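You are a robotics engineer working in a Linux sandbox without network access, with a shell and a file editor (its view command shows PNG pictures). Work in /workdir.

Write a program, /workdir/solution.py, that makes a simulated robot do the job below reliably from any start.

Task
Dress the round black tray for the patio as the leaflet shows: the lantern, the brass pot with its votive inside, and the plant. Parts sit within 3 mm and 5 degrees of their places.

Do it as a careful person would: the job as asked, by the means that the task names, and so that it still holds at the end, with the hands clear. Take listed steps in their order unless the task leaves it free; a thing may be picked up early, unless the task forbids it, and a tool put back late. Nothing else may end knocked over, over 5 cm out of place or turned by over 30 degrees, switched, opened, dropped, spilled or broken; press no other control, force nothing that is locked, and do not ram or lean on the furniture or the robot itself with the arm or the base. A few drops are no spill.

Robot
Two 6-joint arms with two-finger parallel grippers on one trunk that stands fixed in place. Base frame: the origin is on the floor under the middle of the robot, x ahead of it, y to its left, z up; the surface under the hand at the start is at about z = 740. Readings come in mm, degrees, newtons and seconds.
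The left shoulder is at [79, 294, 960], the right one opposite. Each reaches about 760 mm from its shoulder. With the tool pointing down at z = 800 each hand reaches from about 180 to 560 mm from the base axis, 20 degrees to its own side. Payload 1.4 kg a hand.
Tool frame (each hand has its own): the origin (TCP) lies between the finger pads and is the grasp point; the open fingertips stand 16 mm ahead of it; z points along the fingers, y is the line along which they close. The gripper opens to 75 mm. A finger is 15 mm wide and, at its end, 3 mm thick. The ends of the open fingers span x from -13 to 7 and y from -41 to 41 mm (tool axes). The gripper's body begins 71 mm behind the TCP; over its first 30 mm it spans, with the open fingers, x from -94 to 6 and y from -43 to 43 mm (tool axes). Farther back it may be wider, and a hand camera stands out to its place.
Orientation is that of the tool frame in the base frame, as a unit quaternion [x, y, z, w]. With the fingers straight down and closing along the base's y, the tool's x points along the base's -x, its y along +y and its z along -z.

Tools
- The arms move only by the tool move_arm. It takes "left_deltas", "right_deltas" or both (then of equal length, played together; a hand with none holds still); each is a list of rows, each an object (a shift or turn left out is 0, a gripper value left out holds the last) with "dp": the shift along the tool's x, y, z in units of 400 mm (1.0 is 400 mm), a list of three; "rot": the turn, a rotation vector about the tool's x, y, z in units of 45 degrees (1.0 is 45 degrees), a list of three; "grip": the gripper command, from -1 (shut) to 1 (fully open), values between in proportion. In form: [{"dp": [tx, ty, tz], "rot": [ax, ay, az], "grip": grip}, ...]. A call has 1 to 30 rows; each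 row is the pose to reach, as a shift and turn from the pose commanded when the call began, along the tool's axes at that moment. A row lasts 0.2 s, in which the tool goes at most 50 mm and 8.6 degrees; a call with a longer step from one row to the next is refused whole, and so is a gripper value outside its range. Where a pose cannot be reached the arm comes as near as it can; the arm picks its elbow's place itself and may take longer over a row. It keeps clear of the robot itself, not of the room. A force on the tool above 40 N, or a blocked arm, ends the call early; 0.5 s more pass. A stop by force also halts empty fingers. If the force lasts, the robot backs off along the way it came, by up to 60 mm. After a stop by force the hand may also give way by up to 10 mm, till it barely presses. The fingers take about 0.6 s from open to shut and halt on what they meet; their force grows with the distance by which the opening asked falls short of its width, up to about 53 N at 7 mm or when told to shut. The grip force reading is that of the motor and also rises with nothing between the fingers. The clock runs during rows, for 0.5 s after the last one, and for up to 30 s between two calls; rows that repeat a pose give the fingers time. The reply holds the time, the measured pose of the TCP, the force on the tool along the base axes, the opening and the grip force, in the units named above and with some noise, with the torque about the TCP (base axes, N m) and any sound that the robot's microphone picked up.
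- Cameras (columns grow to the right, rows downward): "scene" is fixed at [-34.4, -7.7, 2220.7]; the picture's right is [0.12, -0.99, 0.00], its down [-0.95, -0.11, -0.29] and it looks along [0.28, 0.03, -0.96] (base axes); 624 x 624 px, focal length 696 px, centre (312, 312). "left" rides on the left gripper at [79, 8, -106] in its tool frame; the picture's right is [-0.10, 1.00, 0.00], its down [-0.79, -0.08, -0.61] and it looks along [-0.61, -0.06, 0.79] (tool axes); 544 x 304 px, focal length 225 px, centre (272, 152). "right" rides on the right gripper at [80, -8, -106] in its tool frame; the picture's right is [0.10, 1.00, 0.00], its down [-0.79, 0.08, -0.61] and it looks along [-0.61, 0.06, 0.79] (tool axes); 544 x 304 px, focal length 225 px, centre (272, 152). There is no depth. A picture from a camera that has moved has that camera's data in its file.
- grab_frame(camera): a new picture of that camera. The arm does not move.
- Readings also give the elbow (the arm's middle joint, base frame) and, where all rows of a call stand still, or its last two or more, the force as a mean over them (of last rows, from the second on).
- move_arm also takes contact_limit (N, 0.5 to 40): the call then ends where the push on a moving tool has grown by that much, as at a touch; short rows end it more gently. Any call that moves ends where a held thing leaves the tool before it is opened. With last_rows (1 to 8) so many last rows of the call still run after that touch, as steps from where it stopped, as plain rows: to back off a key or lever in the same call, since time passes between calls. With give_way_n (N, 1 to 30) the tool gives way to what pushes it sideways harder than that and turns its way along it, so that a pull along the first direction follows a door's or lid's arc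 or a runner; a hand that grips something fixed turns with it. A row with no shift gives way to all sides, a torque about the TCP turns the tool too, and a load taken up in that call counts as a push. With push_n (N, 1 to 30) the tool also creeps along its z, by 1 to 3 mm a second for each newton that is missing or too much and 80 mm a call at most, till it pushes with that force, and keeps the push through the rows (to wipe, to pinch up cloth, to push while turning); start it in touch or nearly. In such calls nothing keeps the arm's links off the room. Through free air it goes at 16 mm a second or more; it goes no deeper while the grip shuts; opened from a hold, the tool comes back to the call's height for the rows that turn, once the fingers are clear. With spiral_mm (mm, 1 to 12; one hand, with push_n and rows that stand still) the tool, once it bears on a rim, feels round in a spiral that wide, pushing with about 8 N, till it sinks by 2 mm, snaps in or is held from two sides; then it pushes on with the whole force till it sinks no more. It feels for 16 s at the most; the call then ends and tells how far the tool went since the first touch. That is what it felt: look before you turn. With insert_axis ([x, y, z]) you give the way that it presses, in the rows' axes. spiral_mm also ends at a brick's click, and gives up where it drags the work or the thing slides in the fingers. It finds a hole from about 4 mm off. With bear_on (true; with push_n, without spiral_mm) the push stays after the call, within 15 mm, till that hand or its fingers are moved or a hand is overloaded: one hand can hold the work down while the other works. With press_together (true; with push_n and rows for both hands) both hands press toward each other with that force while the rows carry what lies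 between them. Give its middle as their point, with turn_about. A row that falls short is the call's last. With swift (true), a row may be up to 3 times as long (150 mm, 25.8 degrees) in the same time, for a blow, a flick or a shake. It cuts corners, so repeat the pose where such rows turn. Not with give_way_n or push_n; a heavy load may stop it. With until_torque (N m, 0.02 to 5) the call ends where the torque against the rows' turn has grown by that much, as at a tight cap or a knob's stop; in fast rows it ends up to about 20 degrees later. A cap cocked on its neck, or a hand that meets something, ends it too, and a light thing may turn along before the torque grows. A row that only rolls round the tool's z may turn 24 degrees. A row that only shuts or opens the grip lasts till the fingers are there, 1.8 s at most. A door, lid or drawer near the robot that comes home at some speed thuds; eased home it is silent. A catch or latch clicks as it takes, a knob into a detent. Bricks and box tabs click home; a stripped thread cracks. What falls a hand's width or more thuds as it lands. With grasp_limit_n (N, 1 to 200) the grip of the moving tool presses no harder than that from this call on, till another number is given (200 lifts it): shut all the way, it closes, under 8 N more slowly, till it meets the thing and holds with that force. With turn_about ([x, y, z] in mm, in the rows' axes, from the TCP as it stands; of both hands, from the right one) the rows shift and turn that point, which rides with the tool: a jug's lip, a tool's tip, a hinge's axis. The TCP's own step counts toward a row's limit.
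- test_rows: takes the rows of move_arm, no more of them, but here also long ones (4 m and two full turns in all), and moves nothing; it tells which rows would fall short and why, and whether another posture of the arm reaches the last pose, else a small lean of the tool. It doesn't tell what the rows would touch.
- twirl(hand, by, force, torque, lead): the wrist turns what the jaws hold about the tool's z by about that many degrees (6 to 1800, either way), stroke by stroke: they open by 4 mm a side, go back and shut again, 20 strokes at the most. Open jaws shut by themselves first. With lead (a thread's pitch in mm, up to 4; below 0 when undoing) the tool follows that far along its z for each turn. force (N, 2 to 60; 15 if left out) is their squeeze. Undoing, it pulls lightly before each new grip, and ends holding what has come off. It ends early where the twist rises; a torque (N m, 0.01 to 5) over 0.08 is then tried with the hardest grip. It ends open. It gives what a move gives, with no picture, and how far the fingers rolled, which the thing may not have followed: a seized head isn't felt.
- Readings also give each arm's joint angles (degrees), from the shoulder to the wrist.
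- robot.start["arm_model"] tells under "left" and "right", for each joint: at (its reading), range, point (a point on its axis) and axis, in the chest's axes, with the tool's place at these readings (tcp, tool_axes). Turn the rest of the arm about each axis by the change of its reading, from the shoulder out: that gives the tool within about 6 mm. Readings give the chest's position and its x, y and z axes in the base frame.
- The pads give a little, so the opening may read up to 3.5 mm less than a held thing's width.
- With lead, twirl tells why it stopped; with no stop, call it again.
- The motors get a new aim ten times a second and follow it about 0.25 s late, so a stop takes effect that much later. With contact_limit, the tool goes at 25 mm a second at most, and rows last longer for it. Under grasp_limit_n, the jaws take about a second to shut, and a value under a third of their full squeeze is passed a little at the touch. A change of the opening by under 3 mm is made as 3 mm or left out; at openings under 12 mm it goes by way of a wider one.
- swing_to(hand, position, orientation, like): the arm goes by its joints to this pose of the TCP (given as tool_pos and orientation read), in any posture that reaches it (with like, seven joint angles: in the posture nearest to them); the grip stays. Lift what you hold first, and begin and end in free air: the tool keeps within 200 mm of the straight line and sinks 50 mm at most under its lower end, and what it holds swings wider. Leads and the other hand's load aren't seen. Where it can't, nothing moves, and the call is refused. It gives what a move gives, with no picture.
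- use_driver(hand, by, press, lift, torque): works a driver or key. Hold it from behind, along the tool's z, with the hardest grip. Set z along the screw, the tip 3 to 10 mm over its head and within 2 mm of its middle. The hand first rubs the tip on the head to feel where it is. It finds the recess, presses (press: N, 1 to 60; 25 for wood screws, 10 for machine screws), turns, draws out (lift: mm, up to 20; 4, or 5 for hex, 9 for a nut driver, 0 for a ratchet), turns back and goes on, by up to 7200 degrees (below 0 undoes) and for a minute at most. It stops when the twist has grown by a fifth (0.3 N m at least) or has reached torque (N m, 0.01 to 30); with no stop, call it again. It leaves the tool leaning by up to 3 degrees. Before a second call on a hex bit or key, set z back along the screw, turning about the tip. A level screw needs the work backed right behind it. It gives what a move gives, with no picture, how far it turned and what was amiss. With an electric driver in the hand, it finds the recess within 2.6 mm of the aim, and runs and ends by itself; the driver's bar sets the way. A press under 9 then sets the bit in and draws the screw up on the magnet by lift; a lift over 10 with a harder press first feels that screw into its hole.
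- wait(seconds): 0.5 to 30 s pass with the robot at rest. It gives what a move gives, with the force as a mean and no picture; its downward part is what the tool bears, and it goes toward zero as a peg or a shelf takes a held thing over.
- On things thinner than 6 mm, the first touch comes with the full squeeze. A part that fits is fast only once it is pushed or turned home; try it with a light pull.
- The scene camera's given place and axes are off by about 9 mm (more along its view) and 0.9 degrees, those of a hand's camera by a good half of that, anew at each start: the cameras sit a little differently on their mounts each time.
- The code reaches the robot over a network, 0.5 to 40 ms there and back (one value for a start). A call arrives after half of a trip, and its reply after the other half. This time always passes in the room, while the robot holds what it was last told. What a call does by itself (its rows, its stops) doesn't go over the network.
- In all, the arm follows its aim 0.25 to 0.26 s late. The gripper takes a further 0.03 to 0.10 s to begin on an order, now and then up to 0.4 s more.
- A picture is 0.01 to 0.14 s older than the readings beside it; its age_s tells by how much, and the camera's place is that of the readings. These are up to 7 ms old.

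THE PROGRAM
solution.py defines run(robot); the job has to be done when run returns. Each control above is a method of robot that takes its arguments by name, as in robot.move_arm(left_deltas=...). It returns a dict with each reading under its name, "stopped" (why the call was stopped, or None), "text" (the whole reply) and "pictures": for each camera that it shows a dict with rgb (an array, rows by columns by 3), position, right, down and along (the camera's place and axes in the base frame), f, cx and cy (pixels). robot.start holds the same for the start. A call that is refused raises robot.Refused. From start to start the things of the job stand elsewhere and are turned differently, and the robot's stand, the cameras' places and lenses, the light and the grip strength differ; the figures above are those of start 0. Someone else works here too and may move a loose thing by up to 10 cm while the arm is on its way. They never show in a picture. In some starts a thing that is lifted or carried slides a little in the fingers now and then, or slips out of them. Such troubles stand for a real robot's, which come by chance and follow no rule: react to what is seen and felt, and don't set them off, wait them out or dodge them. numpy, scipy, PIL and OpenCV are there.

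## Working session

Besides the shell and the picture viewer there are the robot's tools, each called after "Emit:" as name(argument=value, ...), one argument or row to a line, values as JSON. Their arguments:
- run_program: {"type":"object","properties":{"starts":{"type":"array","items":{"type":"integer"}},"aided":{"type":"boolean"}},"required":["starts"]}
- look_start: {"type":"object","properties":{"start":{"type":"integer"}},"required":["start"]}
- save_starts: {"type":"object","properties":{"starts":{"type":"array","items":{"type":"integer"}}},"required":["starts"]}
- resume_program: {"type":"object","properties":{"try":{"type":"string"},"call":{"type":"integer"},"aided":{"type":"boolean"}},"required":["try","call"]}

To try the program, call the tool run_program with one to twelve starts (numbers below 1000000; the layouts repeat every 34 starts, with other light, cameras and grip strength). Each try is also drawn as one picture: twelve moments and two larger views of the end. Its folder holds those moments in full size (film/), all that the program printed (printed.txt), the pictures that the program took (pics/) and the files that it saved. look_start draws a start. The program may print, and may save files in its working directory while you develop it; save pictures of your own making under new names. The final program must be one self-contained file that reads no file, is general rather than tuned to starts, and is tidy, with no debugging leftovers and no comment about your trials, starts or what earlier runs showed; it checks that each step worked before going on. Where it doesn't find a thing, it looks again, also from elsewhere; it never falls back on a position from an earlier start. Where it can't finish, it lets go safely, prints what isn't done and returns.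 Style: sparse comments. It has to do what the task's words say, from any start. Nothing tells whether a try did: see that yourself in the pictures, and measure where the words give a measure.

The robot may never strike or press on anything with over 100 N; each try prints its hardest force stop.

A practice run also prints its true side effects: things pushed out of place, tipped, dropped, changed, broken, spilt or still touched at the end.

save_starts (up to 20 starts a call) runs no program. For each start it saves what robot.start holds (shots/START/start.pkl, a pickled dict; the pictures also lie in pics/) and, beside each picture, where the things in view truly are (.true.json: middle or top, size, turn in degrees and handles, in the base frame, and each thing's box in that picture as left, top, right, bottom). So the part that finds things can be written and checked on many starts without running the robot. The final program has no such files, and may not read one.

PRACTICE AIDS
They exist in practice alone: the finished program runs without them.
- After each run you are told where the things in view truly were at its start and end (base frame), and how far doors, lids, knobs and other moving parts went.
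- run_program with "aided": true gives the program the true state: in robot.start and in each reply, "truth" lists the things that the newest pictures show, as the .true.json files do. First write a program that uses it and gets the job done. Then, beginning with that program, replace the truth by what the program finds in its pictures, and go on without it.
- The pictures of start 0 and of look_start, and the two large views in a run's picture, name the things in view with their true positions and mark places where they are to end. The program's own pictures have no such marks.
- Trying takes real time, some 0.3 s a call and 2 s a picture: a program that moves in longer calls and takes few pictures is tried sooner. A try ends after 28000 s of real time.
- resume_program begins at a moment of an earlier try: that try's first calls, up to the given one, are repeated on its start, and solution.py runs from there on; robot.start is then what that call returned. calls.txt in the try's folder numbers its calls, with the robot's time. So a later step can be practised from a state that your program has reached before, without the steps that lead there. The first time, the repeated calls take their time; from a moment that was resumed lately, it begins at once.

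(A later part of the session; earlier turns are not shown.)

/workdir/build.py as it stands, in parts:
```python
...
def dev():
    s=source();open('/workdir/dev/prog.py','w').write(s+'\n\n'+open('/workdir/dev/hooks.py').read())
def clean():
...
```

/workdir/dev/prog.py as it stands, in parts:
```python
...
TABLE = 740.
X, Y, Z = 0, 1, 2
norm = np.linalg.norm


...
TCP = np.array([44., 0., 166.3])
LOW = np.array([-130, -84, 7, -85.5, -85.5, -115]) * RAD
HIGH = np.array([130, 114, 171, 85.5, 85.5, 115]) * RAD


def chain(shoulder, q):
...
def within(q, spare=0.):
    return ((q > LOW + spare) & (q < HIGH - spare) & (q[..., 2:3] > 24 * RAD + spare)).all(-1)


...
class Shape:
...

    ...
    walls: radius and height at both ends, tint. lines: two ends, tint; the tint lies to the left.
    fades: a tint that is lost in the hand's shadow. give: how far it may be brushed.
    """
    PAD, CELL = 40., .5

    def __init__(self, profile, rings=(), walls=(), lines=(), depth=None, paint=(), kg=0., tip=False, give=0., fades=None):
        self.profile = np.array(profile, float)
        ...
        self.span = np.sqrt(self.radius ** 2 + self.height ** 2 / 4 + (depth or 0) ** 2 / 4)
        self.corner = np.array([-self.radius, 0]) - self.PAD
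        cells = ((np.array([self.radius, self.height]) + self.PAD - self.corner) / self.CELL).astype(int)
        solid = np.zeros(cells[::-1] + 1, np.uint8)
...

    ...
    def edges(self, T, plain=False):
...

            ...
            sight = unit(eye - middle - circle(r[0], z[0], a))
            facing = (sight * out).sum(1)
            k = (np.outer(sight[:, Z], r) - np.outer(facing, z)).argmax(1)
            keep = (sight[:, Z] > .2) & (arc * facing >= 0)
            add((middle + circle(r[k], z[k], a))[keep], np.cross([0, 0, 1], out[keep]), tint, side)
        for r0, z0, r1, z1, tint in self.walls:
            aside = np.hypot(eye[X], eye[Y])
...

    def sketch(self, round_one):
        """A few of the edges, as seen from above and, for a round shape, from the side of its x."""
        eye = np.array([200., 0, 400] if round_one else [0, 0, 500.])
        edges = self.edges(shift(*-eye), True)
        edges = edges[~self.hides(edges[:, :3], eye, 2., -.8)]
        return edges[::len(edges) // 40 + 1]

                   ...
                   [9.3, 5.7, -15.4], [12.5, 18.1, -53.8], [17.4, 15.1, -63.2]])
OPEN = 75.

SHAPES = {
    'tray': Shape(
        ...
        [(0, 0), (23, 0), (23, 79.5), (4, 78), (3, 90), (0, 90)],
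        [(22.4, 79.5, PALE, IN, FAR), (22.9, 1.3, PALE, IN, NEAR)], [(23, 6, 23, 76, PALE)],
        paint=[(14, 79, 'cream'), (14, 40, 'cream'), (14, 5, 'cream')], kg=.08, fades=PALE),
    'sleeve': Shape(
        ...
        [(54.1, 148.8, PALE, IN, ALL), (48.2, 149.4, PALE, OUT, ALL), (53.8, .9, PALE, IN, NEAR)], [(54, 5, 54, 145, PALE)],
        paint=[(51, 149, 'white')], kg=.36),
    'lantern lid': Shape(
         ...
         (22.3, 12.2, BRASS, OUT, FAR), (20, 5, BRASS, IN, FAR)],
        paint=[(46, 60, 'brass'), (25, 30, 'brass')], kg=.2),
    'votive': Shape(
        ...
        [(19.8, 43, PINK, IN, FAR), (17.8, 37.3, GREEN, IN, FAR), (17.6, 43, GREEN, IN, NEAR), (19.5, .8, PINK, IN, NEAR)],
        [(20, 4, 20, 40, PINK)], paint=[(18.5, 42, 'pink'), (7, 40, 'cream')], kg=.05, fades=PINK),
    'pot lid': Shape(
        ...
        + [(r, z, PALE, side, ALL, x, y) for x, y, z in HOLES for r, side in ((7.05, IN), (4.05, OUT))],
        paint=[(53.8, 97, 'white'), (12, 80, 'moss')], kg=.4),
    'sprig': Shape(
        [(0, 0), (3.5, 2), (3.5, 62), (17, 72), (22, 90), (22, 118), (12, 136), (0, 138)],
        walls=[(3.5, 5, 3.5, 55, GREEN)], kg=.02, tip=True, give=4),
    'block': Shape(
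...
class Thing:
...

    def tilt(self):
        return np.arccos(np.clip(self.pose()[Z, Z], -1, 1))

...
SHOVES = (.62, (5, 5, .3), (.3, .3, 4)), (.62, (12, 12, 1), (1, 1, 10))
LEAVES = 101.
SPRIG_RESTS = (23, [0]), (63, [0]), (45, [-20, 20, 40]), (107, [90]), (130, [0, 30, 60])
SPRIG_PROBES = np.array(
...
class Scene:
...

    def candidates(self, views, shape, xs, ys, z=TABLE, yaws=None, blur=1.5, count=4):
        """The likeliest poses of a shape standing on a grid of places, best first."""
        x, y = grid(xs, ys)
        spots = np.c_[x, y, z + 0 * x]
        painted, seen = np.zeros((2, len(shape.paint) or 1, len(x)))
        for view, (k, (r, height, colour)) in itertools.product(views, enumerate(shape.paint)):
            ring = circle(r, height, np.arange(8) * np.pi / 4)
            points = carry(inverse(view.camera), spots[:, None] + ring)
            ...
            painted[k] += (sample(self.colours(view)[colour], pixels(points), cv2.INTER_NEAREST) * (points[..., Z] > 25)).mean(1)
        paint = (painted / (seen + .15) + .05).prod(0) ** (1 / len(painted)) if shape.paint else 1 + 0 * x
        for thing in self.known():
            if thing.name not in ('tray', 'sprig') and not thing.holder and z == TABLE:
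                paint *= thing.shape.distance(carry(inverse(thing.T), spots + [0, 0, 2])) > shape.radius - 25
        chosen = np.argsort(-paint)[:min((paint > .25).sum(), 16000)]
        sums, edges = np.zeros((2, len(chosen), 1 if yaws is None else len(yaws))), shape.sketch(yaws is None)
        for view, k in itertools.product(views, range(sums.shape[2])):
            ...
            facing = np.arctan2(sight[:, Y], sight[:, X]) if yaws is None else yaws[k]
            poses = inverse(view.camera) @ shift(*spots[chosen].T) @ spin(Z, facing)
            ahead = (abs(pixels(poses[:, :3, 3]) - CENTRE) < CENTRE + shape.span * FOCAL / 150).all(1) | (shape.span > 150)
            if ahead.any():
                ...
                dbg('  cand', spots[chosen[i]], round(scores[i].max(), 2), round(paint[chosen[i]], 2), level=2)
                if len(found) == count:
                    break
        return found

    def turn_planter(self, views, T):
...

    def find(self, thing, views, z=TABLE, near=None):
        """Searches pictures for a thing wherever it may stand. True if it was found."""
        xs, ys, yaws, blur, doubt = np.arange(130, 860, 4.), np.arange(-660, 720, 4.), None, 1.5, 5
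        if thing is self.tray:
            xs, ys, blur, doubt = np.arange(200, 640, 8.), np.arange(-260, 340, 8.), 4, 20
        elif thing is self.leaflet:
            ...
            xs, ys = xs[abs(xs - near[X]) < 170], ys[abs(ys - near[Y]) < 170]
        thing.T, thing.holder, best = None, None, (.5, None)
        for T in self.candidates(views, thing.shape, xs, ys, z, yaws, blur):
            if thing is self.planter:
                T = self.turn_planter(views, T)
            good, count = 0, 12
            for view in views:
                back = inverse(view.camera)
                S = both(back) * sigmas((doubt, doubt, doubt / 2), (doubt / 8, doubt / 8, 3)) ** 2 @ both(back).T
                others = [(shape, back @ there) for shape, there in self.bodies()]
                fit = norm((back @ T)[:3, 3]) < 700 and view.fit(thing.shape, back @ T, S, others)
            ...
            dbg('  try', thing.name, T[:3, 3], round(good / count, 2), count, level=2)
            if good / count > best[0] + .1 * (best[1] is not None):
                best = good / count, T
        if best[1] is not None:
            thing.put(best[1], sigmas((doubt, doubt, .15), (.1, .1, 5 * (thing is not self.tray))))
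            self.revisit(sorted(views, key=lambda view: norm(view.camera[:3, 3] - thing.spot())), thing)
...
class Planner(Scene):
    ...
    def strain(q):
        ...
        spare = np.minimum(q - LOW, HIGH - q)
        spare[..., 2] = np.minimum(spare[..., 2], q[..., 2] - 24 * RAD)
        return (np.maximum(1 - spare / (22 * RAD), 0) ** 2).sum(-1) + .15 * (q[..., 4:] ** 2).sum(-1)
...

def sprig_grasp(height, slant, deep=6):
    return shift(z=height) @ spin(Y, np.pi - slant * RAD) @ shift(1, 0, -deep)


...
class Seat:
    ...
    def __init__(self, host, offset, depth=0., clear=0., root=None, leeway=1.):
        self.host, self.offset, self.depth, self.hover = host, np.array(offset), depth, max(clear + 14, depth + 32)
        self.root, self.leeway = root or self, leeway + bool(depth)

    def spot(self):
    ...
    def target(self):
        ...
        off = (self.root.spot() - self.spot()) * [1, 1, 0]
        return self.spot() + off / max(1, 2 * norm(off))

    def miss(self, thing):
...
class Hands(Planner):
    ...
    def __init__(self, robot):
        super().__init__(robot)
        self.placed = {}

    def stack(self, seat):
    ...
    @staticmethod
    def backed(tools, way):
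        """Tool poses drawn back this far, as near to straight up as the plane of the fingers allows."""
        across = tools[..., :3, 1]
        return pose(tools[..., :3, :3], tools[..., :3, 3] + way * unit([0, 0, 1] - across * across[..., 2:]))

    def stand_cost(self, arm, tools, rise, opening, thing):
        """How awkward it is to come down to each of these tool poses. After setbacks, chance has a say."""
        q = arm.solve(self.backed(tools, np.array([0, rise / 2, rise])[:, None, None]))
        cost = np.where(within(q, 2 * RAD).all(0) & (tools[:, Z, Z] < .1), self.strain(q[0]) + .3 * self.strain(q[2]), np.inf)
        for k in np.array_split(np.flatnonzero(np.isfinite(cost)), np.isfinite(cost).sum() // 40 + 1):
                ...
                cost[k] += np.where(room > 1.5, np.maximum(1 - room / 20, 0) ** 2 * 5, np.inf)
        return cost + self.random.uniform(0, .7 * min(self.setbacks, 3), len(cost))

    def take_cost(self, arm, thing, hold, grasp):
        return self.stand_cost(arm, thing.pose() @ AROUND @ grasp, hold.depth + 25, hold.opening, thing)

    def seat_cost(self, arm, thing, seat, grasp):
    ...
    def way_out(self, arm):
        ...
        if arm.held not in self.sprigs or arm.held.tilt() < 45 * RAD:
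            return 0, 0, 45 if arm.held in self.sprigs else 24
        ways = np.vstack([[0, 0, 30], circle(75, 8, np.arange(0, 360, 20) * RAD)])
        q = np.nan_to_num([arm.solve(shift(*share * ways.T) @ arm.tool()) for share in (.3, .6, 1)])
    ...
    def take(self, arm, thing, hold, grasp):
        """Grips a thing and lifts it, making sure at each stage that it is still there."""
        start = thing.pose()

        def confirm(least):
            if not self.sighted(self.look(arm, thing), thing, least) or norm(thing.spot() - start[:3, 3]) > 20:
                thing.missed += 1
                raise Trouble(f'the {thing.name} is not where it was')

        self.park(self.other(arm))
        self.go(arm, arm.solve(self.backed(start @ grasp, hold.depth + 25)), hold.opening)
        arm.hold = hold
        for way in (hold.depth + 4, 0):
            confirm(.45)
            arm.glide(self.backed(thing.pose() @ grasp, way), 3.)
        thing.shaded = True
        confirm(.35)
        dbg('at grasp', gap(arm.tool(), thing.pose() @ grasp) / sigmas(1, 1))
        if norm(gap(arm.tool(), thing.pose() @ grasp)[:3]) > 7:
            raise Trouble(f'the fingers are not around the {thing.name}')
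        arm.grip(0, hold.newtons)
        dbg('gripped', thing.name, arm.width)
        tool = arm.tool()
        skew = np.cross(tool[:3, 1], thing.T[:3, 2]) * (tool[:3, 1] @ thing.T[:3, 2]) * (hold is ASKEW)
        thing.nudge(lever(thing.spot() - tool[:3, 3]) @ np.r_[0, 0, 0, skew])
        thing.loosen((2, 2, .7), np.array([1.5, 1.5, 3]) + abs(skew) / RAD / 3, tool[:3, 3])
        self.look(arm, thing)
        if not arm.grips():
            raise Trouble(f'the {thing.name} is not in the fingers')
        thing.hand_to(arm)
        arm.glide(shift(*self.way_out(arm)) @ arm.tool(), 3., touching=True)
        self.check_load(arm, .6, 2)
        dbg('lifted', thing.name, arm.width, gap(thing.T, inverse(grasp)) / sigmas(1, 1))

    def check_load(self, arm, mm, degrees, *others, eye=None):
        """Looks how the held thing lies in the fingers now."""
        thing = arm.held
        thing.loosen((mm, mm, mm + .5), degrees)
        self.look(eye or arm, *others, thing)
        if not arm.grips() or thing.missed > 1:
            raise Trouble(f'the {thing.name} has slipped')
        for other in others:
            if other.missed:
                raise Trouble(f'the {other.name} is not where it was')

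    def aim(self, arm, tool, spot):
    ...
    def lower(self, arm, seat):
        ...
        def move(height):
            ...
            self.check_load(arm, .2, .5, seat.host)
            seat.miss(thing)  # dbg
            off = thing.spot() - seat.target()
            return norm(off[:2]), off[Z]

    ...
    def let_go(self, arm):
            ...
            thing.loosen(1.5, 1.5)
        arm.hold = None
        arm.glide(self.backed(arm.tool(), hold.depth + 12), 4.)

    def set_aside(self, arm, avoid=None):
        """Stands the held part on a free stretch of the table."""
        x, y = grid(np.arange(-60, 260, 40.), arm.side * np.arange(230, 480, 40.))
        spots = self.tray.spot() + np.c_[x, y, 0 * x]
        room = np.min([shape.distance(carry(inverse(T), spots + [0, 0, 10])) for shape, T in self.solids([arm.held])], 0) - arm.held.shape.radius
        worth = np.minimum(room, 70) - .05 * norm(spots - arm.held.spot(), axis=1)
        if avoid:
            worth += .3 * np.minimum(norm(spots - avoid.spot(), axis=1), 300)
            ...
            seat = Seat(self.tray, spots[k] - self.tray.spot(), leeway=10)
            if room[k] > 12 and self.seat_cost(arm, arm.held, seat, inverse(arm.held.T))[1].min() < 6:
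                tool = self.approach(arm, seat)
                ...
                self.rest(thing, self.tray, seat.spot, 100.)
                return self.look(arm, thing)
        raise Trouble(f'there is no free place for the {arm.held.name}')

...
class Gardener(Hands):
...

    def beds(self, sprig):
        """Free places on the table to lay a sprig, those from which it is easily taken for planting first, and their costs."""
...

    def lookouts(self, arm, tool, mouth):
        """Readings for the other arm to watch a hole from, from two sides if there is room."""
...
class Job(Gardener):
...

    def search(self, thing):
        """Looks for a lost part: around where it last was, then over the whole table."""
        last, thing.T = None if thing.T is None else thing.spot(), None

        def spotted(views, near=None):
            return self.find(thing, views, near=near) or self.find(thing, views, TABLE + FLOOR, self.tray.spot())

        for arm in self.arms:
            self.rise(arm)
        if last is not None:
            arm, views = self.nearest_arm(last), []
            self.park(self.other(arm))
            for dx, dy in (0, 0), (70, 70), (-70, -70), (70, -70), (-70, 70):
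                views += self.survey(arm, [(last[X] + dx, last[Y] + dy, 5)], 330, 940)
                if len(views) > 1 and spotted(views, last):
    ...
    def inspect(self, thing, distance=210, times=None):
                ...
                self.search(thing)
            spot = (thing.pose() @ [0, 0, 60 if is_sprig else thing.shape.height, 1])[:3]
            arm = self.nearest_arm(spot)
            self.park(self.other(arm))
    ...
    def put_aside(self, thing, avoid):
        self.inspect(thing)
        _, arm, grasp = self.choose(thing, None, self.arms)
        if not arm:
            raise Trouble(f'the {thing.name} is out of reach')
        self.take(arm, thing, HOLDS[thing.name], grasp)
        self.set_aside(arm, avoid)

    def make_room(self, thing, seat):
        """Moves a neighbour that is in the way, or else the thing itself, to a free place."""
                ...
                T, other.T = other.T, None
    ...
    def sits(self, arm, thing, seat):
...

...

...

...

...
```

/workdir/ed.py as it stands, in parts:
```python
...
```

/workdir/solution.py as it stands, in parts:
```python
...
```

View /workdir/tmp/m.png

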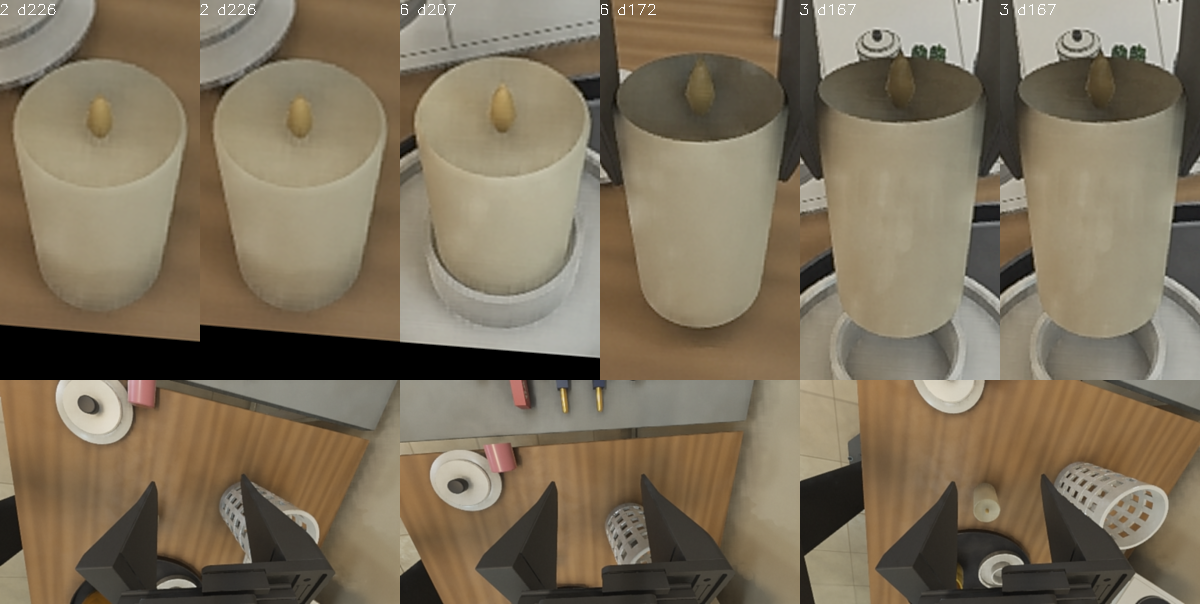

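```bash
cd /workdir; cat > e1.py <<'E'
from ed import sub
# elbow limit
sub('a','''LOW = np.array([-130, -84, 7, -85.5, -85.5, -115]) * RAD
HIGH = np.array([130, 114, 171, 85.5, 85.5, 115]) * RAD
''','''LOW = np.array([-130, -84, 7, -85.5, -85.5, -115]) * RAD
HIGH = np.array([130, 114, 171, 85.5, 85.5, 115]) * RAD
STRETCHED = 29 * RAD
''')
sub('a','(q[..., 2:3] > 24 * RAD + spare)','(q[..., 2:3] > STRETCHED + spare)')
sub('f','q[..., 2] - 24 * RAD','q[..., 2] - STRETCHED')
# shapes
sub('b','''    fades: a tint that is lost in the hand's shadow. give: how far it may be brushed.
''','''    paint: radius, height and colour. fades: a tint that is lost in the hand's shadow.
    give: how far it may be brushed. waist: the height that it rests on when it lies on its side.
''')
sub('b','kg=0., tip=False, give=0., fades=None):','kg=0.,\n                 tip=False, give=0., fades=None, waist=None):')
sub('b','''        self.corner = np.array([-self.radius, 0]) - self.PAD
''','''        self.on_side = waist and shift(z=self.radius) @ spin(Y, np.pi / 2) @ shift(z=-waist)
        self.corner = np.array([-self.radius, 0]) - self.PAD
''')
sub('b','''            facing = (sight * out).sum(1)
            k = (np.outer(sight[:, Z], r) - np.outer(facing, z)).argmax(1)
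            keep = (sight[:, Z] > .2) & (arc * facing >= 0)
            add((middle + circle(r[k], z[k], a))[keep], np.cross([0, 0, 1], out[keep]), tint, side)
''','''            up = np.sign(sight[0, Z])
            facing = up * (sight * out).sum(1)
            k = (np.outer(up * sight[:, Z], r) - np.outer(facing, z)).argmax(1)
            keep = (abs(sight[:, Z]) > .2) & (arc * facing >= 0)
            add((middle + circle(r[k], z[k], a))[keep], np.cross([0, 0, up], out[keep]), tint, side)
''')
sub('b','''    def sketch(self, round_one):
        """A few of the edges, as seen from above and, for a round shape, from the side of its x."""
        eye = np.array([200., 0, 400] if round_one else [0, 0, 500.])
        edges = self.edges(shift(*-eye), True)
''','''    def sketch(self, eye):
        """A few of the edges, as seen from a point of its own frame."""
        edges = self.edges(shift(*-eye), True)
''')
sub('b',"[(23, 6, 23, 76, PALE)],\n        paint=[(14, 79, 'cream'), (14, 40, 'cream'), (14, 5, 'cream')], kg=.08, fades=PALE)","[(23, 6, 23, 76, PALE), (3.8, 81, 2.4, 88, GOLD)],\n        paint=[(14, 79, 'cream'), (14, 40, 'cream'), (14, 5, 'cream')], kg=.08, fades=PALE, waist=40)")
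sub('b',"paint=[(51, 149, 'white')], kg=.36)","paint=[(51, 149, 'white')], kg=.36, waist=75)")
sub('b',"paint=[(46, 60, 'brass'), (25, 30, 'brass')], kg=.2)","[(52.2, 20, 52.3, 58, BRASS)], paint=[(46, 60, 'brass'), (25, 30, 'brass')], kg=.2, waist=34)")
sub('b',"kg=.05, fades=PINK)","kg=.05, fades=PINK, waist=22)")
sub('b',"paint=[(53.8, 97, 'white'), (12, 80, 'moss')], kg=.4)","paint=[(53.8, 97, 'white'), (12, 80, 'moss')], kg=.4, waist=49)")
sub('b',"tip=True, give=4)","tip=True, give=4, waist=LEAVES)")
sub('b',"OPEN = 75.\n","OPEN = 75.\nLEAVES = 101.\n")
sub('e',"LEAVES = 101.\n","")
# finding
sub('e','''    def candidates(self, views, shape, xs, ys, z=TABLE, yaws=None, blur=1.5, count=4):
        """The likeliest poses of a shape standing on a grid of places, best first."""
        x, y = grid(xs, ys)
        spots = np.c_[x, y, z + 0 * x]
        painted, seen = np.zeros((2, len(shape.paint) or 1, len(x)))
        for view, (k, (r, height, colour)) in itertools.product(views, enumerate(shape.paint)):
''','''    def candidates(self, views, shape, xs, ys, z, yaws, blur, lying):
        """The likeliest poses of a shape on a grid of places, best first."""
        x, y = grid(xs, ys)
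        spots = np.c_[x, y, z + 0 * x]
        posture, marks, eye = np.eye(4), shape.paint, np.array([200., 0, 400] if yaws is None else [0, 0, 500.])
        if lying:
            posture, marks = shape.on_side, [(.6 * shape.radius, shape.radius, marks[0][2])]
            eye = np.array([-2 * shape.height, 0, shape.height / 2])
        painted, seen = np.zeros((2, len(marks) or 1, len(x)))
        for view, (k, (r, height, colour)) in itertools.product(views, enumerate(marks)):
''')
sub('e',"** (1 / len(painted)) if shape.paint else","** (1 / len(painted)) if marks else")
sub('e',"if thing.name not in ('tray', 'sprig') and not thing.holder and z == TABLE:","if thing.name not in ('tray', 'sprig') and not thing.holder and (z == TABLE or lying):")
sub('e',"> shape.radius - 25\n","> max(shape.radius - 25, 8 if lying else -9)\n")
sub('e',"min((paint > .25).sum(), 16000)]","min((paint > .25).sum(), 2000 if lying else 16000)]")
sub('e',"shape.sketch(yaws is None)","shape.sketch(eye)")
sub('e',"@ spin(Z, facing)\n","@ spin(Z, facing) @ posture\n")
sub('e','''                if len(found) == count:
                    break
        return found
''','''                if len(found) == 4:
                    break
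        return [T @ spin(Z, half_turn) @ posture for T in found for half_turn in (0, np.pi)[:1 + lying]]
''')
sub('e','''    def find(self, thing, views, z=TABLE, near=None):
        """Searches pictures for a thing wherever it may stand. True if it was found."""
        xs, ys, yaws, blur, doubt = np.arange(130, 860, 4.), np.arange(-660, 720, 4.), None, 1.5, 5
        if thing is self.tray:
''','''    def find(self, thing, views, z=TABLE, near=None, lying=False, lean=0.):
        """Searches pictures for a thing: standing, leaning by about so many degrees or lying. True if it was found."""
        xs, ys, yaws, blur, doubt = np.arange(130, 860, 4.), np.arange(-660, 720, 4.), None, 1.5, 5
        if lying:
            yaws, blur = np.arange(0, 180, 12) * RAD, 2
        elif thing is self.tray:
''')
sub('e','''        for T in self.candidates(views, thing.shape, xs, ys, z, yaws, blur):
            if thing is self.planter:
                T = self.turn_planter(views, T)
            good, count = 0, 12
            for view in views:
                back = inverse(view.camera)
                S = both(back) * sigmas((doubt, doubt, doubt / 2), (doubt / 8, doubt / 8, 3)) ** 2 @ both(back).T
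''','''        sigma = sigmas((doubt, doubt, doubt / 2 + lean / 2), (doubt / 8 + lean, doubt / 8 + lean, 3 + 4 * lying))
        for T in self.candidates(views, thing.shape, xs, ys, z, yaws, blur, lying):
            if thing is self.planter and not lying:
                T = self.turn_planter(views, T)
            good, count = 0, 12
            for view in views:
                back = inverse(view.camera)
                S = both(back) * sigma ** 2 @ both(back).T
''')
sub('e',"best[0] + .1 * (best[1] is not None):","best[0] + .1 * (best[1] is not None and not lying):")
sub('e',"thing.put(best[1], sigmas((doubt, doubt, .15), (.1, .1, 5 * (thing is not self.tray))))","thing.put(best[1], sigma if lying or lean else sigmas((doubt, doubt, .15), (.1, .1, 5 * (thing is not self.tray))))")
E
python e1.py; cat > t70.py <<'E'
import sys,time;sys.path.insert(0,'/workdir/dev')
import build;build.dev()
from prog import *
import harness as H
DBG.draw=False;DBG.level=0
run,name=sys.argv[1:3];calls=list(map(int,sys.argv[3].split(',')))
p=H.Past(run);job,arm,first=p.at(calls[0]);views=[];t=job.parts[name];t.T=None
for c in calls:
    j,a,_=p.at(c);a0=getattr(job,a.name);job.robot=j.robot;views.append(job.look(a0))
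DBG.level=2;t0=time.time()
for kw in(dict(),dict(lying=True)):
    print(job.find(t,views,**kw),time.time()-t0)
print(t.pose()@[0,0,t.shape.height/2,1],t.pose()[:3,2],[x for x in p.log[calls[-1]][2]['truth'] if x['name'].endswith(name)][0])
E
python t70.py 023_start106 votive 271,273 | cut -c1-200
```

```text
    [0]   cand [410. 432. 740.] 0.03 0.4
    [0]   cand [438. 472. 740.] 0.02 0.59
    [0]   cand [478. 544. 740.] 0.01 0.29
    [0]   cand [406. 456. 740.] 0.01 0.31
    [0]   try votive [410. 432. 740.] 0.12 102
    [0]   try votive [438. 472. 740.] 0.04 74
    [0]   try votive [478. 544. 740.] 0.08 51
    [0]   try votive [406. 456. 740.] 0.06 69
[0] find votive False 0.5
False 0.5033800601959229
    [0]   cand [438. 436. 740.] 0.53 0.98
    [0]   cand [494. 528. 740.] 0.15 0.59
    [0]   cand [474. 532. 740.] 0.12 0.59
    [0]   cand [486. 552. 740.] 0.1 0.76
    [0]   try votive [440.3  414.12 760.  ] 0.57 28
    [0]   try votive [435.7  457.88 760.  ] 0.54 26
    [0]   try votive [491.7  506.12 760.  ] 0.0 12
    [0]   try votive [496.3  549.88 760.  ] 0.23 26
    [0]   try votive [471.7  510.12 760.  ] 0.0 12
    [0]   try votive [476.3  553.88 760.  ] 0.0 12
    [0]   try votive [503.8  539.07 760.  ] 0.11 45
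    [0]   try votive [468.2  564.93 760.  ] 0.21 38
[0] find votive [438.23 414.02 760.63] 0.57
True 0.8805630207061768
[437.26 435.75 760.63   1.  ] [-0.04  1.    0.  ] {'name': 'scented votive', 'centre': [434.0, 436.0, 760.0], 'size': [40.0, 40.0, 44.0], 'yaw': -178.0, 'tilt': 90, 'foot_top_z': [732.0, 787.0]}
```

```bash
cd /workdir; cat > e1.py <<'E'
from ed import sub
sub('e','''        thing.T, thing.holder, best = None, None, (.5, None)
''','''        thing.T, thing.holder, best = None, None, (0, None)
''')
sub('e','''            if good / count > best[0] + .1 * (best[1] is not None and not lying):
                best = good / count, T
''','''            merit = (good / count - .5) * (count if lying else 1)
            if merit > best[0] + .1 * (best[1] is not None):
                best = merit, T
''')
# hands
sub('g','''def sprig_grasp(height, slant, deep=6):
    return shift(z=height) @ spin(Y, np.pi - slant * RAD) @ shift(1, 0, -deep)
''','''def slanted(height, slant, deep=6):
    """A grasp across the axis, with the fingers at this angle to it."""
    return shift(z=height) @ spin(Y, np.pi - slant * RAD) @ shift(1, 0, -deep)


def lying_hold(height, width, newtons):
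    slants = 42, 48, 54, 62, 75, 90, 110, 126, 135
    return Hold([(slanted(height, side * slant, 7), 0) for slant in slants for side in (1, -1)], width, 30, newtons, spare=22)
''')
import re
for f in 'g_hands','h_sprigs':
    s=open(f'src/{f}.py').read().replace('sprig_grasp(','slanted(');open(f'src/{f}.py','w').write(s)
sub('g','''ASKEW = Hold([(slanted(118, side * slant, 3) @ spin(Z, skew * RAD), 2 + abs(skew) / 15)
              for slant in (38, 50, 62, 80) for side in (1, -1) for skew in range(-50, 51, 20)], 37, 30, 8, 22, 27)
''','''ASKEW = Hold([(slanted(height, side * slant, deep) @ spin(Z, skew * RAD), 2 + abs(skew) / 15 + deep / 3)
              for height, slant, deep in ((112, 80, 3), (112, 62, 3), (112, 50, 3), (115, 38, 3), (121, 34, 8), (121, 44, 8))
              for side in (1, -1) for skew in range(-50, 51, 20)], 37, 30, 8, 22, 38)
TURNING = {'sprig': (BY_LEAVES, BY_STEM, ASKEW), 'votive': [lying_hold(24, 40, 20)], 'candle': [lying_hold(50, 46, 25)]}
''')
sub('g','''        self.root, self.leeway = root or self, leeway + bool(depth)
''','''        self.root, self.leeway = root or self, leeway + .3 * bool(depth)
''')
sub('g','''        return self.spot() + off / max(1, 2 * norm(off))
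''','''        return self.spot() + off / max(1.4, norm(off))
''')
sub('g','''        self.placed = {}
''','''        self.seats, self.placed = {}, {}
''')
sub('g','''    def backed(tools, way):
        """Tool poses drawn back this far, as near to straight up as the plane of the fingers allows."""
        across = tools[..., :3, 1]
        return pose(tools[..., :3, :3], tools[..., :3, 3] + way * unit([0, 0, 1] - across * across[..., 2:]))

    def stand_cost(self, arm, tools, rise, opening, thing):
        """How awkward it is to come down to each of these tool poses. After setbacks, chance has a say."""
        q = arm.solve(self.backed(tools, np.array([0, rise / 2, rise])[:, None, None]))
''','''    def backed(tools, way, up=UP):
        """Tool poses drawn back this far, as near to a direction as the plane of the fingers allows."""
        across = tools[..., :3, 1]
        return pose(tools[..., :3, :3], tools[..., :3, 3] + way * unit(up - across * (across @ up)[..., None]))

    @staticmethod
    def way_in(thing):
        """The direction that the fingers come from: along the axis of a thing that is held by its wall."""
        return UP if thing.name in TURNING else thing.pose()[:3, 2]

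    def headroom(self, thing):
        """How far a part has to rise to come out of its seat, if it is in there."""
        seat = self.seats.get(thing.name)
        return seat.hover if seat and seat.depth and seat.host.T is not None and norm(thing.spot() - seat.spot()) < 30 else 0

    def stand_cost(self, arm, tools, rise, opening, thing, up=UP):
        """How awkward it is to come down to each of these tool poses. After setbacks, chance has a say."""
        q = arm.solve(self.backed(tools, np.array([0, rise / 2, rise])[:, None, None], up))
''')
sub('g','''        return cost + self.random.uniform(0, .7 * min(self.setbacks, 3), len(cost))
''','''        return cost + .7 * min(self.setbacks, 3) * (self.random.random(len(cost)) + self.random.random())
''')
sub('g','''        return self.stand_cost(arm, thing.pose() @ AROUND @ grasp, hold.depth + 25, hold.opening, thing)
''','''        rise = max(hold.depth + 25, self.headroom(thing))
        return self.stand_cost(arm, thing.pose() @ AROUND @ grasp, rise, hold.opening, thing, self.way_in(thing))
''')
sub('g','''            return 0, 0, 45 if arm.held in self.sprigs else 24
''','''            return UP * (45 if arm.held in self.sprigs else max(self.headroom(arm.held), 24))
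''')
sub('g','''        start = thing.pose()

''','''        start, up = thing.pose(), self.way_in(thing)

''')
sub('g','''            if not self.sighted(self.look(arm, thing), thing, least) or''','''            if not self.sighted(self.look(arm, thing), thing, least - .03 * self.setbacks) or''')
sub('g','self.backed(start @ grasp, hold.depth + 25))','self.backed(start @ grasp, hold.depth + 25, up))')
sub('g','''            arm.glide(self.backed(thing.pose() @ grasp, way), 3.)
        thing.shaded = True
        confirm(.35)
        dbg('at grasp', gap(arm.tool(), thing.pose() @ grasp) / sigmas(1, 1))
        if norm(gap(arm.tool(), thing.pose() @ grasp)[:3]) > 7:
            raise Trouble(f'the fingers are not around the {thing.name}')
''','''            arm.glide(self.backed(thing.pose() @ grasp, way, up), 3.)
        thing.shaded = True
        for allowed in 4, 6, 12 if hold is ASKEW else 7:
            confirm(.35)
            dbg('at grasp', gap(arm.tool(), thing.pose() @ grasp) / sigmas(1, 1))
            if norm(gap(arm.tool(), thing.pose() @ grasp)[:3]) < allowed:
                break
            arm.glide(thing.pose() @ grasp, touching=True)
        else:
            raise Trouble(f'the fingers are not around the {thing.name}')
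''')
sub('g','''            if other.missed:
''','''            if other.missed > 1:
''')
sub('g','''        arm.hold = None
        arm.glide(self.backed(arm.tool(), hold.depth + 12), 4.)
''','''        arm.hold = None
        arm.glide(self.backed(arm.tool(), hold.depth + 12, self.way_in(thing) if thing else UP), 4.)

    def sink(self, arm):
        """Lowers the held thing straight down, as far as there is room."""
        tools = shift(z=-np.arange(0, 240, 3.)) @ arm.tool()
        q = arm.solve(tools)
        free = within(q, -RAD) & (self.clearance(arm, np.nan_to_num(q)) > -1)
        arm.glide(tools[max(free.argmin() - 1, 0)], touching=True)
''')
sub('g','''        """Stands the held part on a free stretch of the table."""''','''        """Stands the held part on a free stretch of the table. False if the arm cannot."""''')
sub('g',"inverse(arm.held.T))[1].min() < 6:","inverse(arm.held.T))[1].min() < 9:")
sub('g','''                return self.look(arm, thing)
        raise Trouble(f'there is no free place for the {arm.held.name}')''','''                self.look(arm, thing)
                return True
        return False

    def beds(self, arm, thing):
        """Free places on the table to lay a thing, those from which it is easily set upright first, and their costs."""
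        x, y, heading = grid(np.arange(-120, 200, 40.), arm.side * np.arange(210, 460, 40.), np.arange(0, 360, 20) * RAD)
        beds = shift(*(self.tray.spot() + np.c_[x, y, 0 * x]).T) @ spin(Z, heading) @ thing.shape.on_side
        skin = carry(beds, thing.shape.skin)
        room = np.min([shape.distance(carry(inverse(T), skin)).min(1) for shape, T in self.solids([thing])], 0)
        beds, room = beds[room > 15], room[room > 15]
        grasps = HOLDS['sprig'].grasps[1:2] if thing in self.sprigs else TURNING.get(thing.name, [HOLDS[thing.name]])[0].grasps[2:4]
        cost = np.min([self.stand_cost(arm, beds @ grasp, 60, OPEN, thing) for grasp, _ in grasps], 0)
        cost = np.minimum(cost, 10) + 3 * np.maximum(1 - room / 50, 0)
        return beds[np.argsort(cost)], np.sort(cost)

    def laying(self, arm, thing, hold, grasp, beds, costs):
        """The cost and tool pose of the best way to lay a thing down with this grasp."""
        tools = np.vstack([beds @ grasp, beds @ spin(Z, np.pi) @ grasp])
        cost = self.stand_cost(arm, tools, hold.depth + 20, hold.width + 14, thing) + np.tile(costs, 2)
        return (cost.min(), tools[cost.argmin()]) if len(cost) else (np.inf, None)

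    def rearrangement(self, arm, thing):
        """The cost, hold and grasp of the best way to stand a part up, or to lay a thing out better, or at least nearer."""
        beds, costs = self.beds(arm, thing)
        upright = shift(*self.tray.spot() + [-20, 300 * arm.side, 0]) @ AROUND
        options = [(np.inf, None, None)]
        for hold in TURNING.get(thing.name, [HOLDS[thing.name]]):
            for grasp, dislike in hold.grasps if hold is not ASKEW or min(option[0] for option in options) > 14 else ():
                taking = self.take_cost(arm, thing, hold, grasp)
                if np.isfinite(taking).any():
                    putting = 12 if hold is ASKEW else min(self.laying(arm, thing, hold, grasp, beds[:120], costs[:120])[0], 12)
                    if thing not in self.sprigs:
                        putting = min(putting + 8, self.stand_cost(arm, upright @ grasp, 40, hold.opening, thing).min())
                    options.append((taking.min() + putting + dislike, hold, AROUND[taking.argmin()] @ grasp))
        return min(options, key=lambda option: option[0])

    def lay_down(self, arm):
        """Lays the held thing on a free stretch of the table."""
        thing, grasp = arm.held, inverse(arm.held.T)
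        grasp = spin(Z, -np.arctan2(-grasp[X, Y], grasp[Y, Y])) @ grasp
        cost, tool = self.laying(arm, thing, arm.hold, grasp, *self.beds(arm, thing))
        if not np.isfinite(cost):
            raise Trouble(f'there is no free place for the {thing.name}')
        self.go(arm, arm.solve(shift(z=25) @ tool))
        self.check_load(arm, 1, 2)
        lowest = carry(tool @ thing.T, thing.shape.skin)[:, Z].min()
        arm.glide(shift(z=TABLE - lowest) @ tool, touching=True)
        self.let_go(arm)
        thing.loosen((8, 8, 1), (1, 1, 3))
        self.look(arm, thing)

    def put_down(self, arm, avoid=None):
        if arm.held not in self.sprigs and self.set_aside(arm, avoid):
            return
        if arm.held.name not in TURNING:
            raise Trouble(f'there is no free place for the {arm.held.name}')
        self.lay_down(arm)
''')
s=open('src/h_sprigs.py').read();a=s.index('    def beds(');b=s.index('    def lookouts(');open('src/h_sprigs.py','w').write(s[:a]+s[b:])
sub('a','X, Y, Z = 0, 1, 2\n','X, Y, Z = 0, 1, 2\nUP = np.array([0, 0, 1.])\n')
# job
sub('i','''        def spotted(views, near=None):
            return self.find(thing, views, near=near) or self.find(thing, views, TABLE + FLOOR, self.tray.spot())
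''','''        def spotted(views, near=None):
            levels = (TABLE, near), (TABLE + FLOOR, self.tray.spot())
            if any(self.find(thing, views, *level) for level in levels):
                return True
            for z, around in levels if thing.shape.on_side is not None else ():
                if self.find(thing, views, z, around, lying=True):
                    middle = thing.middle()
                    return self.find(thing, self.end_views(thing) + views[-2:], z, middle, lying=True)
            return len(views) > 4 and self.find(thing, views, TABLE + 9, near, lean=8)
''')
sub('i','''    def search(self, thing):
''','''    def end_views(self, thing):
        """Pictures of a lying part from above and from both its ends, which tell its top from its bottom."""
        x, y, _ = thing.middle()
        arm, heading = self.nearest_arm(thing.spot()), np.arctan2(thing.T[Y, Z], thing.T[X, Z])
        self.park(self.other(arm))
        return [view for slant, end in ((45, 0), (45, np.pi), (10, 0))
                for view in self.survey(arm, [(x, y, slant)], 170 + thing.shape.height, TABLE + 60, heading + end)]

    def search(self, thing):
''')
sub('d','''    def tilt(self):
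''','''    def middle(self):
        return (self.pose() @ [0, 0, self.shape.height / 2, 1])[:3]

    def tilt(self):
''')
sub('i','''            spot = (thing.pose() @ [0, 0, 60 if is_sprig else thing.shape.height, 1])[:3]
''','''            spot = thing.middle() + UP * thing.shape.height / 2 * thing.T[Z, Z] * (not is_sprig)
''')
sub('i','''        self.set_aside(arm, avoid)

''','''        self.put_down(arm, avoid)

    def stand_up(self, thing):
        """Sets a part that has fallen over upright, after turning it on the table if need be."""
        for _ in range(3):
            if thing.tilt() < 45 * RAD:
                return
            (_, hold, grasp), arm = min(((self.rearrangement(arm, thing), arm) for arm in self.arms), key=lambda option: option[0][0])
            dbg('stand up', thing.name, arm.name, _, hold and np.arccos(-grasp[2, 2]) / RAD)
            if not hold:
                self.make_room(thing, lambda: any(self.rearrangement(arm, thing)[1] for arm in self.arms))
            else:
                self.take(arm, thing, hold, grasp)
                self.put_down(arm)
            self.inspect(thing)
        raise Trouble(f'the {thing.name} lies on its side')

''')
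sub('i','''    def make_room(self, thing, seat):
        """Moves a neighbour that is in the way, or else the thing itself, to a free place."""
''','''    def make_room(self, thing, works):
        """Moves a neighbour without which taking a thing works, or else the thing itself, to a free place."""
''')
sub('i','''                helps, other.T = self.choose(thing, seat, self.arms)[1], T
''','''                helps, other.T = norm(T[:3, 3] - thing.spot()) < 300 and works(), T
''')
sub('i','''        self.inspect(thing)
        if not self.choose(thing, seat, self.arms)[1]:
            self.make_room(thing, seat)
            self.inspect(thing)
''','''        self.inspect(thing)
        self.stand_up(thing)
        if not self.choose(thing, seat, self.arms)[1]:
            self.make_room(thing, lambda: self.choose(thing, seat, self.arms)[1])
            self.inspect(thing)
''')
sub('i','''        beside, above = seat.miss(thing)
        twist''','''        seat.miss(thing)  # dbg
        off = thing.spot() - seat.target()
        twist''')
sub('i','''        return (any(self.sighted(view, thing) for view in views) and beside < seat.leeway + .6 + .15 * self.setbacks
                and abs(above) < 2.5 and max(thing.tilt(), abs(twist)) < 2.5 * RAD)
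''','''        return (any(self.sighted(view, thing) for view in views) and norm(off[:2]) < seat.leeway + .3 + .2 * self.setbacks
                and abs(off[Z]) < 2.5 and max(thing.tilt(), abs(twist)) < 2.5 * RAD)
''')
sub('i','''    def strayed(self, seat):
        """How far the parts over a spot of the tray are from it at the most."""
        return max((norm((thing.spot() - seat.root.spot())[:2]) for thing in self.stack(seat)), default=0.)

    def unstack(self, seat):
        """Takes the parts over a spot of the tray apart, down to the lowest."""
        lowest, *others = self.stack(seat)
        for thing in others[::-1]:
            del self.placed[thing]
            self.persist(self.put_aside, thing, lowest)
        del self.placed[lowest]
''','''    def strayed(self):
        """The first of the placed parts that is no longer where the plan has it."""
        for thing, seat in self.placed.items():
            if thing.missed > 2 and thing not in self.sprigs:
                self.persist(self.inspect, thing, 260)
            off = thing.spot() - seat.root.spot()
            if thing not in self.sprigs and (norm(off[:2]) > 2.8 or thing.tilt() > 4 * RAD):
                return thing

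    def unstack(self, lowest):
        """Takes off what has been placed over a part, so that it can be set anew."""
        stack = self.stack(self.placed[lowest])
        for thing in stack[:stack.index(lowest):-1]:
            del self.placed[thing]
            self.persist(self.put_aside, thing, lowest)
        del self.placed[lowest]
''')
sub('i','''                    self.lay_down(arm) if arm.held in self.sprigs else self.set_aside(arm)
                elif arm.hold:
''','''                    self.put_down(arm)
                elif arm.hold:
                    if arm.held and arm.grips():
                        self.sink(arm)
''')
sub('i','''            seat = self.seats[to_do[0]]
            self.persist(self.fit_part, to_do[0])
            if redone < 3 and self.strayed(seat) > 2.5 + .2 * redone:
                dbg('UNSTACK', to_do[0], self.strayed(seat))
                self.unstack(seat)
                redone += 1
''','''            self.persist(self.fit_part, to_do[0])
            if redone < 4 and (thing := self.strayed()):
                dbg('UNSTACK', thing.name)
                self.unstack(thing)
                redone += 1
''')
E
python e1.py; sed -i 's/^_HOLDS=.*/_HOLDS=[*HOLDS.values(),BY_LEAVES,BY_STEM,ASKEW,*TURNING["votive"],*TURNING["candle"]]/' dev/hooks.py; cat ed.py; python -c "import build;build.dev()"; python -m pyflakes dev/prog.py 2>&1 | head
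```

```text
def sub(f,a,b):
    import glob
    f=glob.glob(f'/workdir/src/{f}_*.py')[0] if len(f)==1 else f
    s=open(f).read();assert s.count(a)==1,(f,s.count(a),a);open(f,'w').write(s.replace(a,b))
python3.13: No module named pyflakes
```

```bash
cd /workdir && ls && wc -l src/*
```

```text
acc.py
build.py
dev
e1.py
e2.py
ed.py
lg.sh
mem.sh
pics
rp.py
runs
shots
solution.py
src
start0
t1.py
t10.py
t11.py
t12.py
t13.py
t14.py
t15.py
t16.py
t17.py
t18.py
t19.py
t2.py
t20.py
t21.py
t22.py
t23.py
t24.py
t25.py
t26.py
t27.py
t3.py
t30.py
t31.py
t32.py
t4.py
t40.py
t41.py
t42.py
t43.py
t44.py
t45.py
t46.py
t47.py
t48.py
t5.py
t50.py
t51.py
t52.py
t53.py
t54.py
t55.py
t56.py
t57.py
t58.py
t6.py
t60.py
t61.py
t62.py
t63.py
t64.py
t65.py
t66.py
t67.py
t68.py
t69.py
t7.py
t70.py
t8.py
t9.py
tab.py
tmp
tools_m.py
   197 src/a_geom.py
   189 src/b_shapes.py
   231 src/c_arm.py
   238 src/d_vision.py
   339 src/e_scene.py
   186 src/f_plan.py
   363 src/g_hands.py
    84 src/h_sprigs.py
   338 src/i_job.py
  2165 total
```

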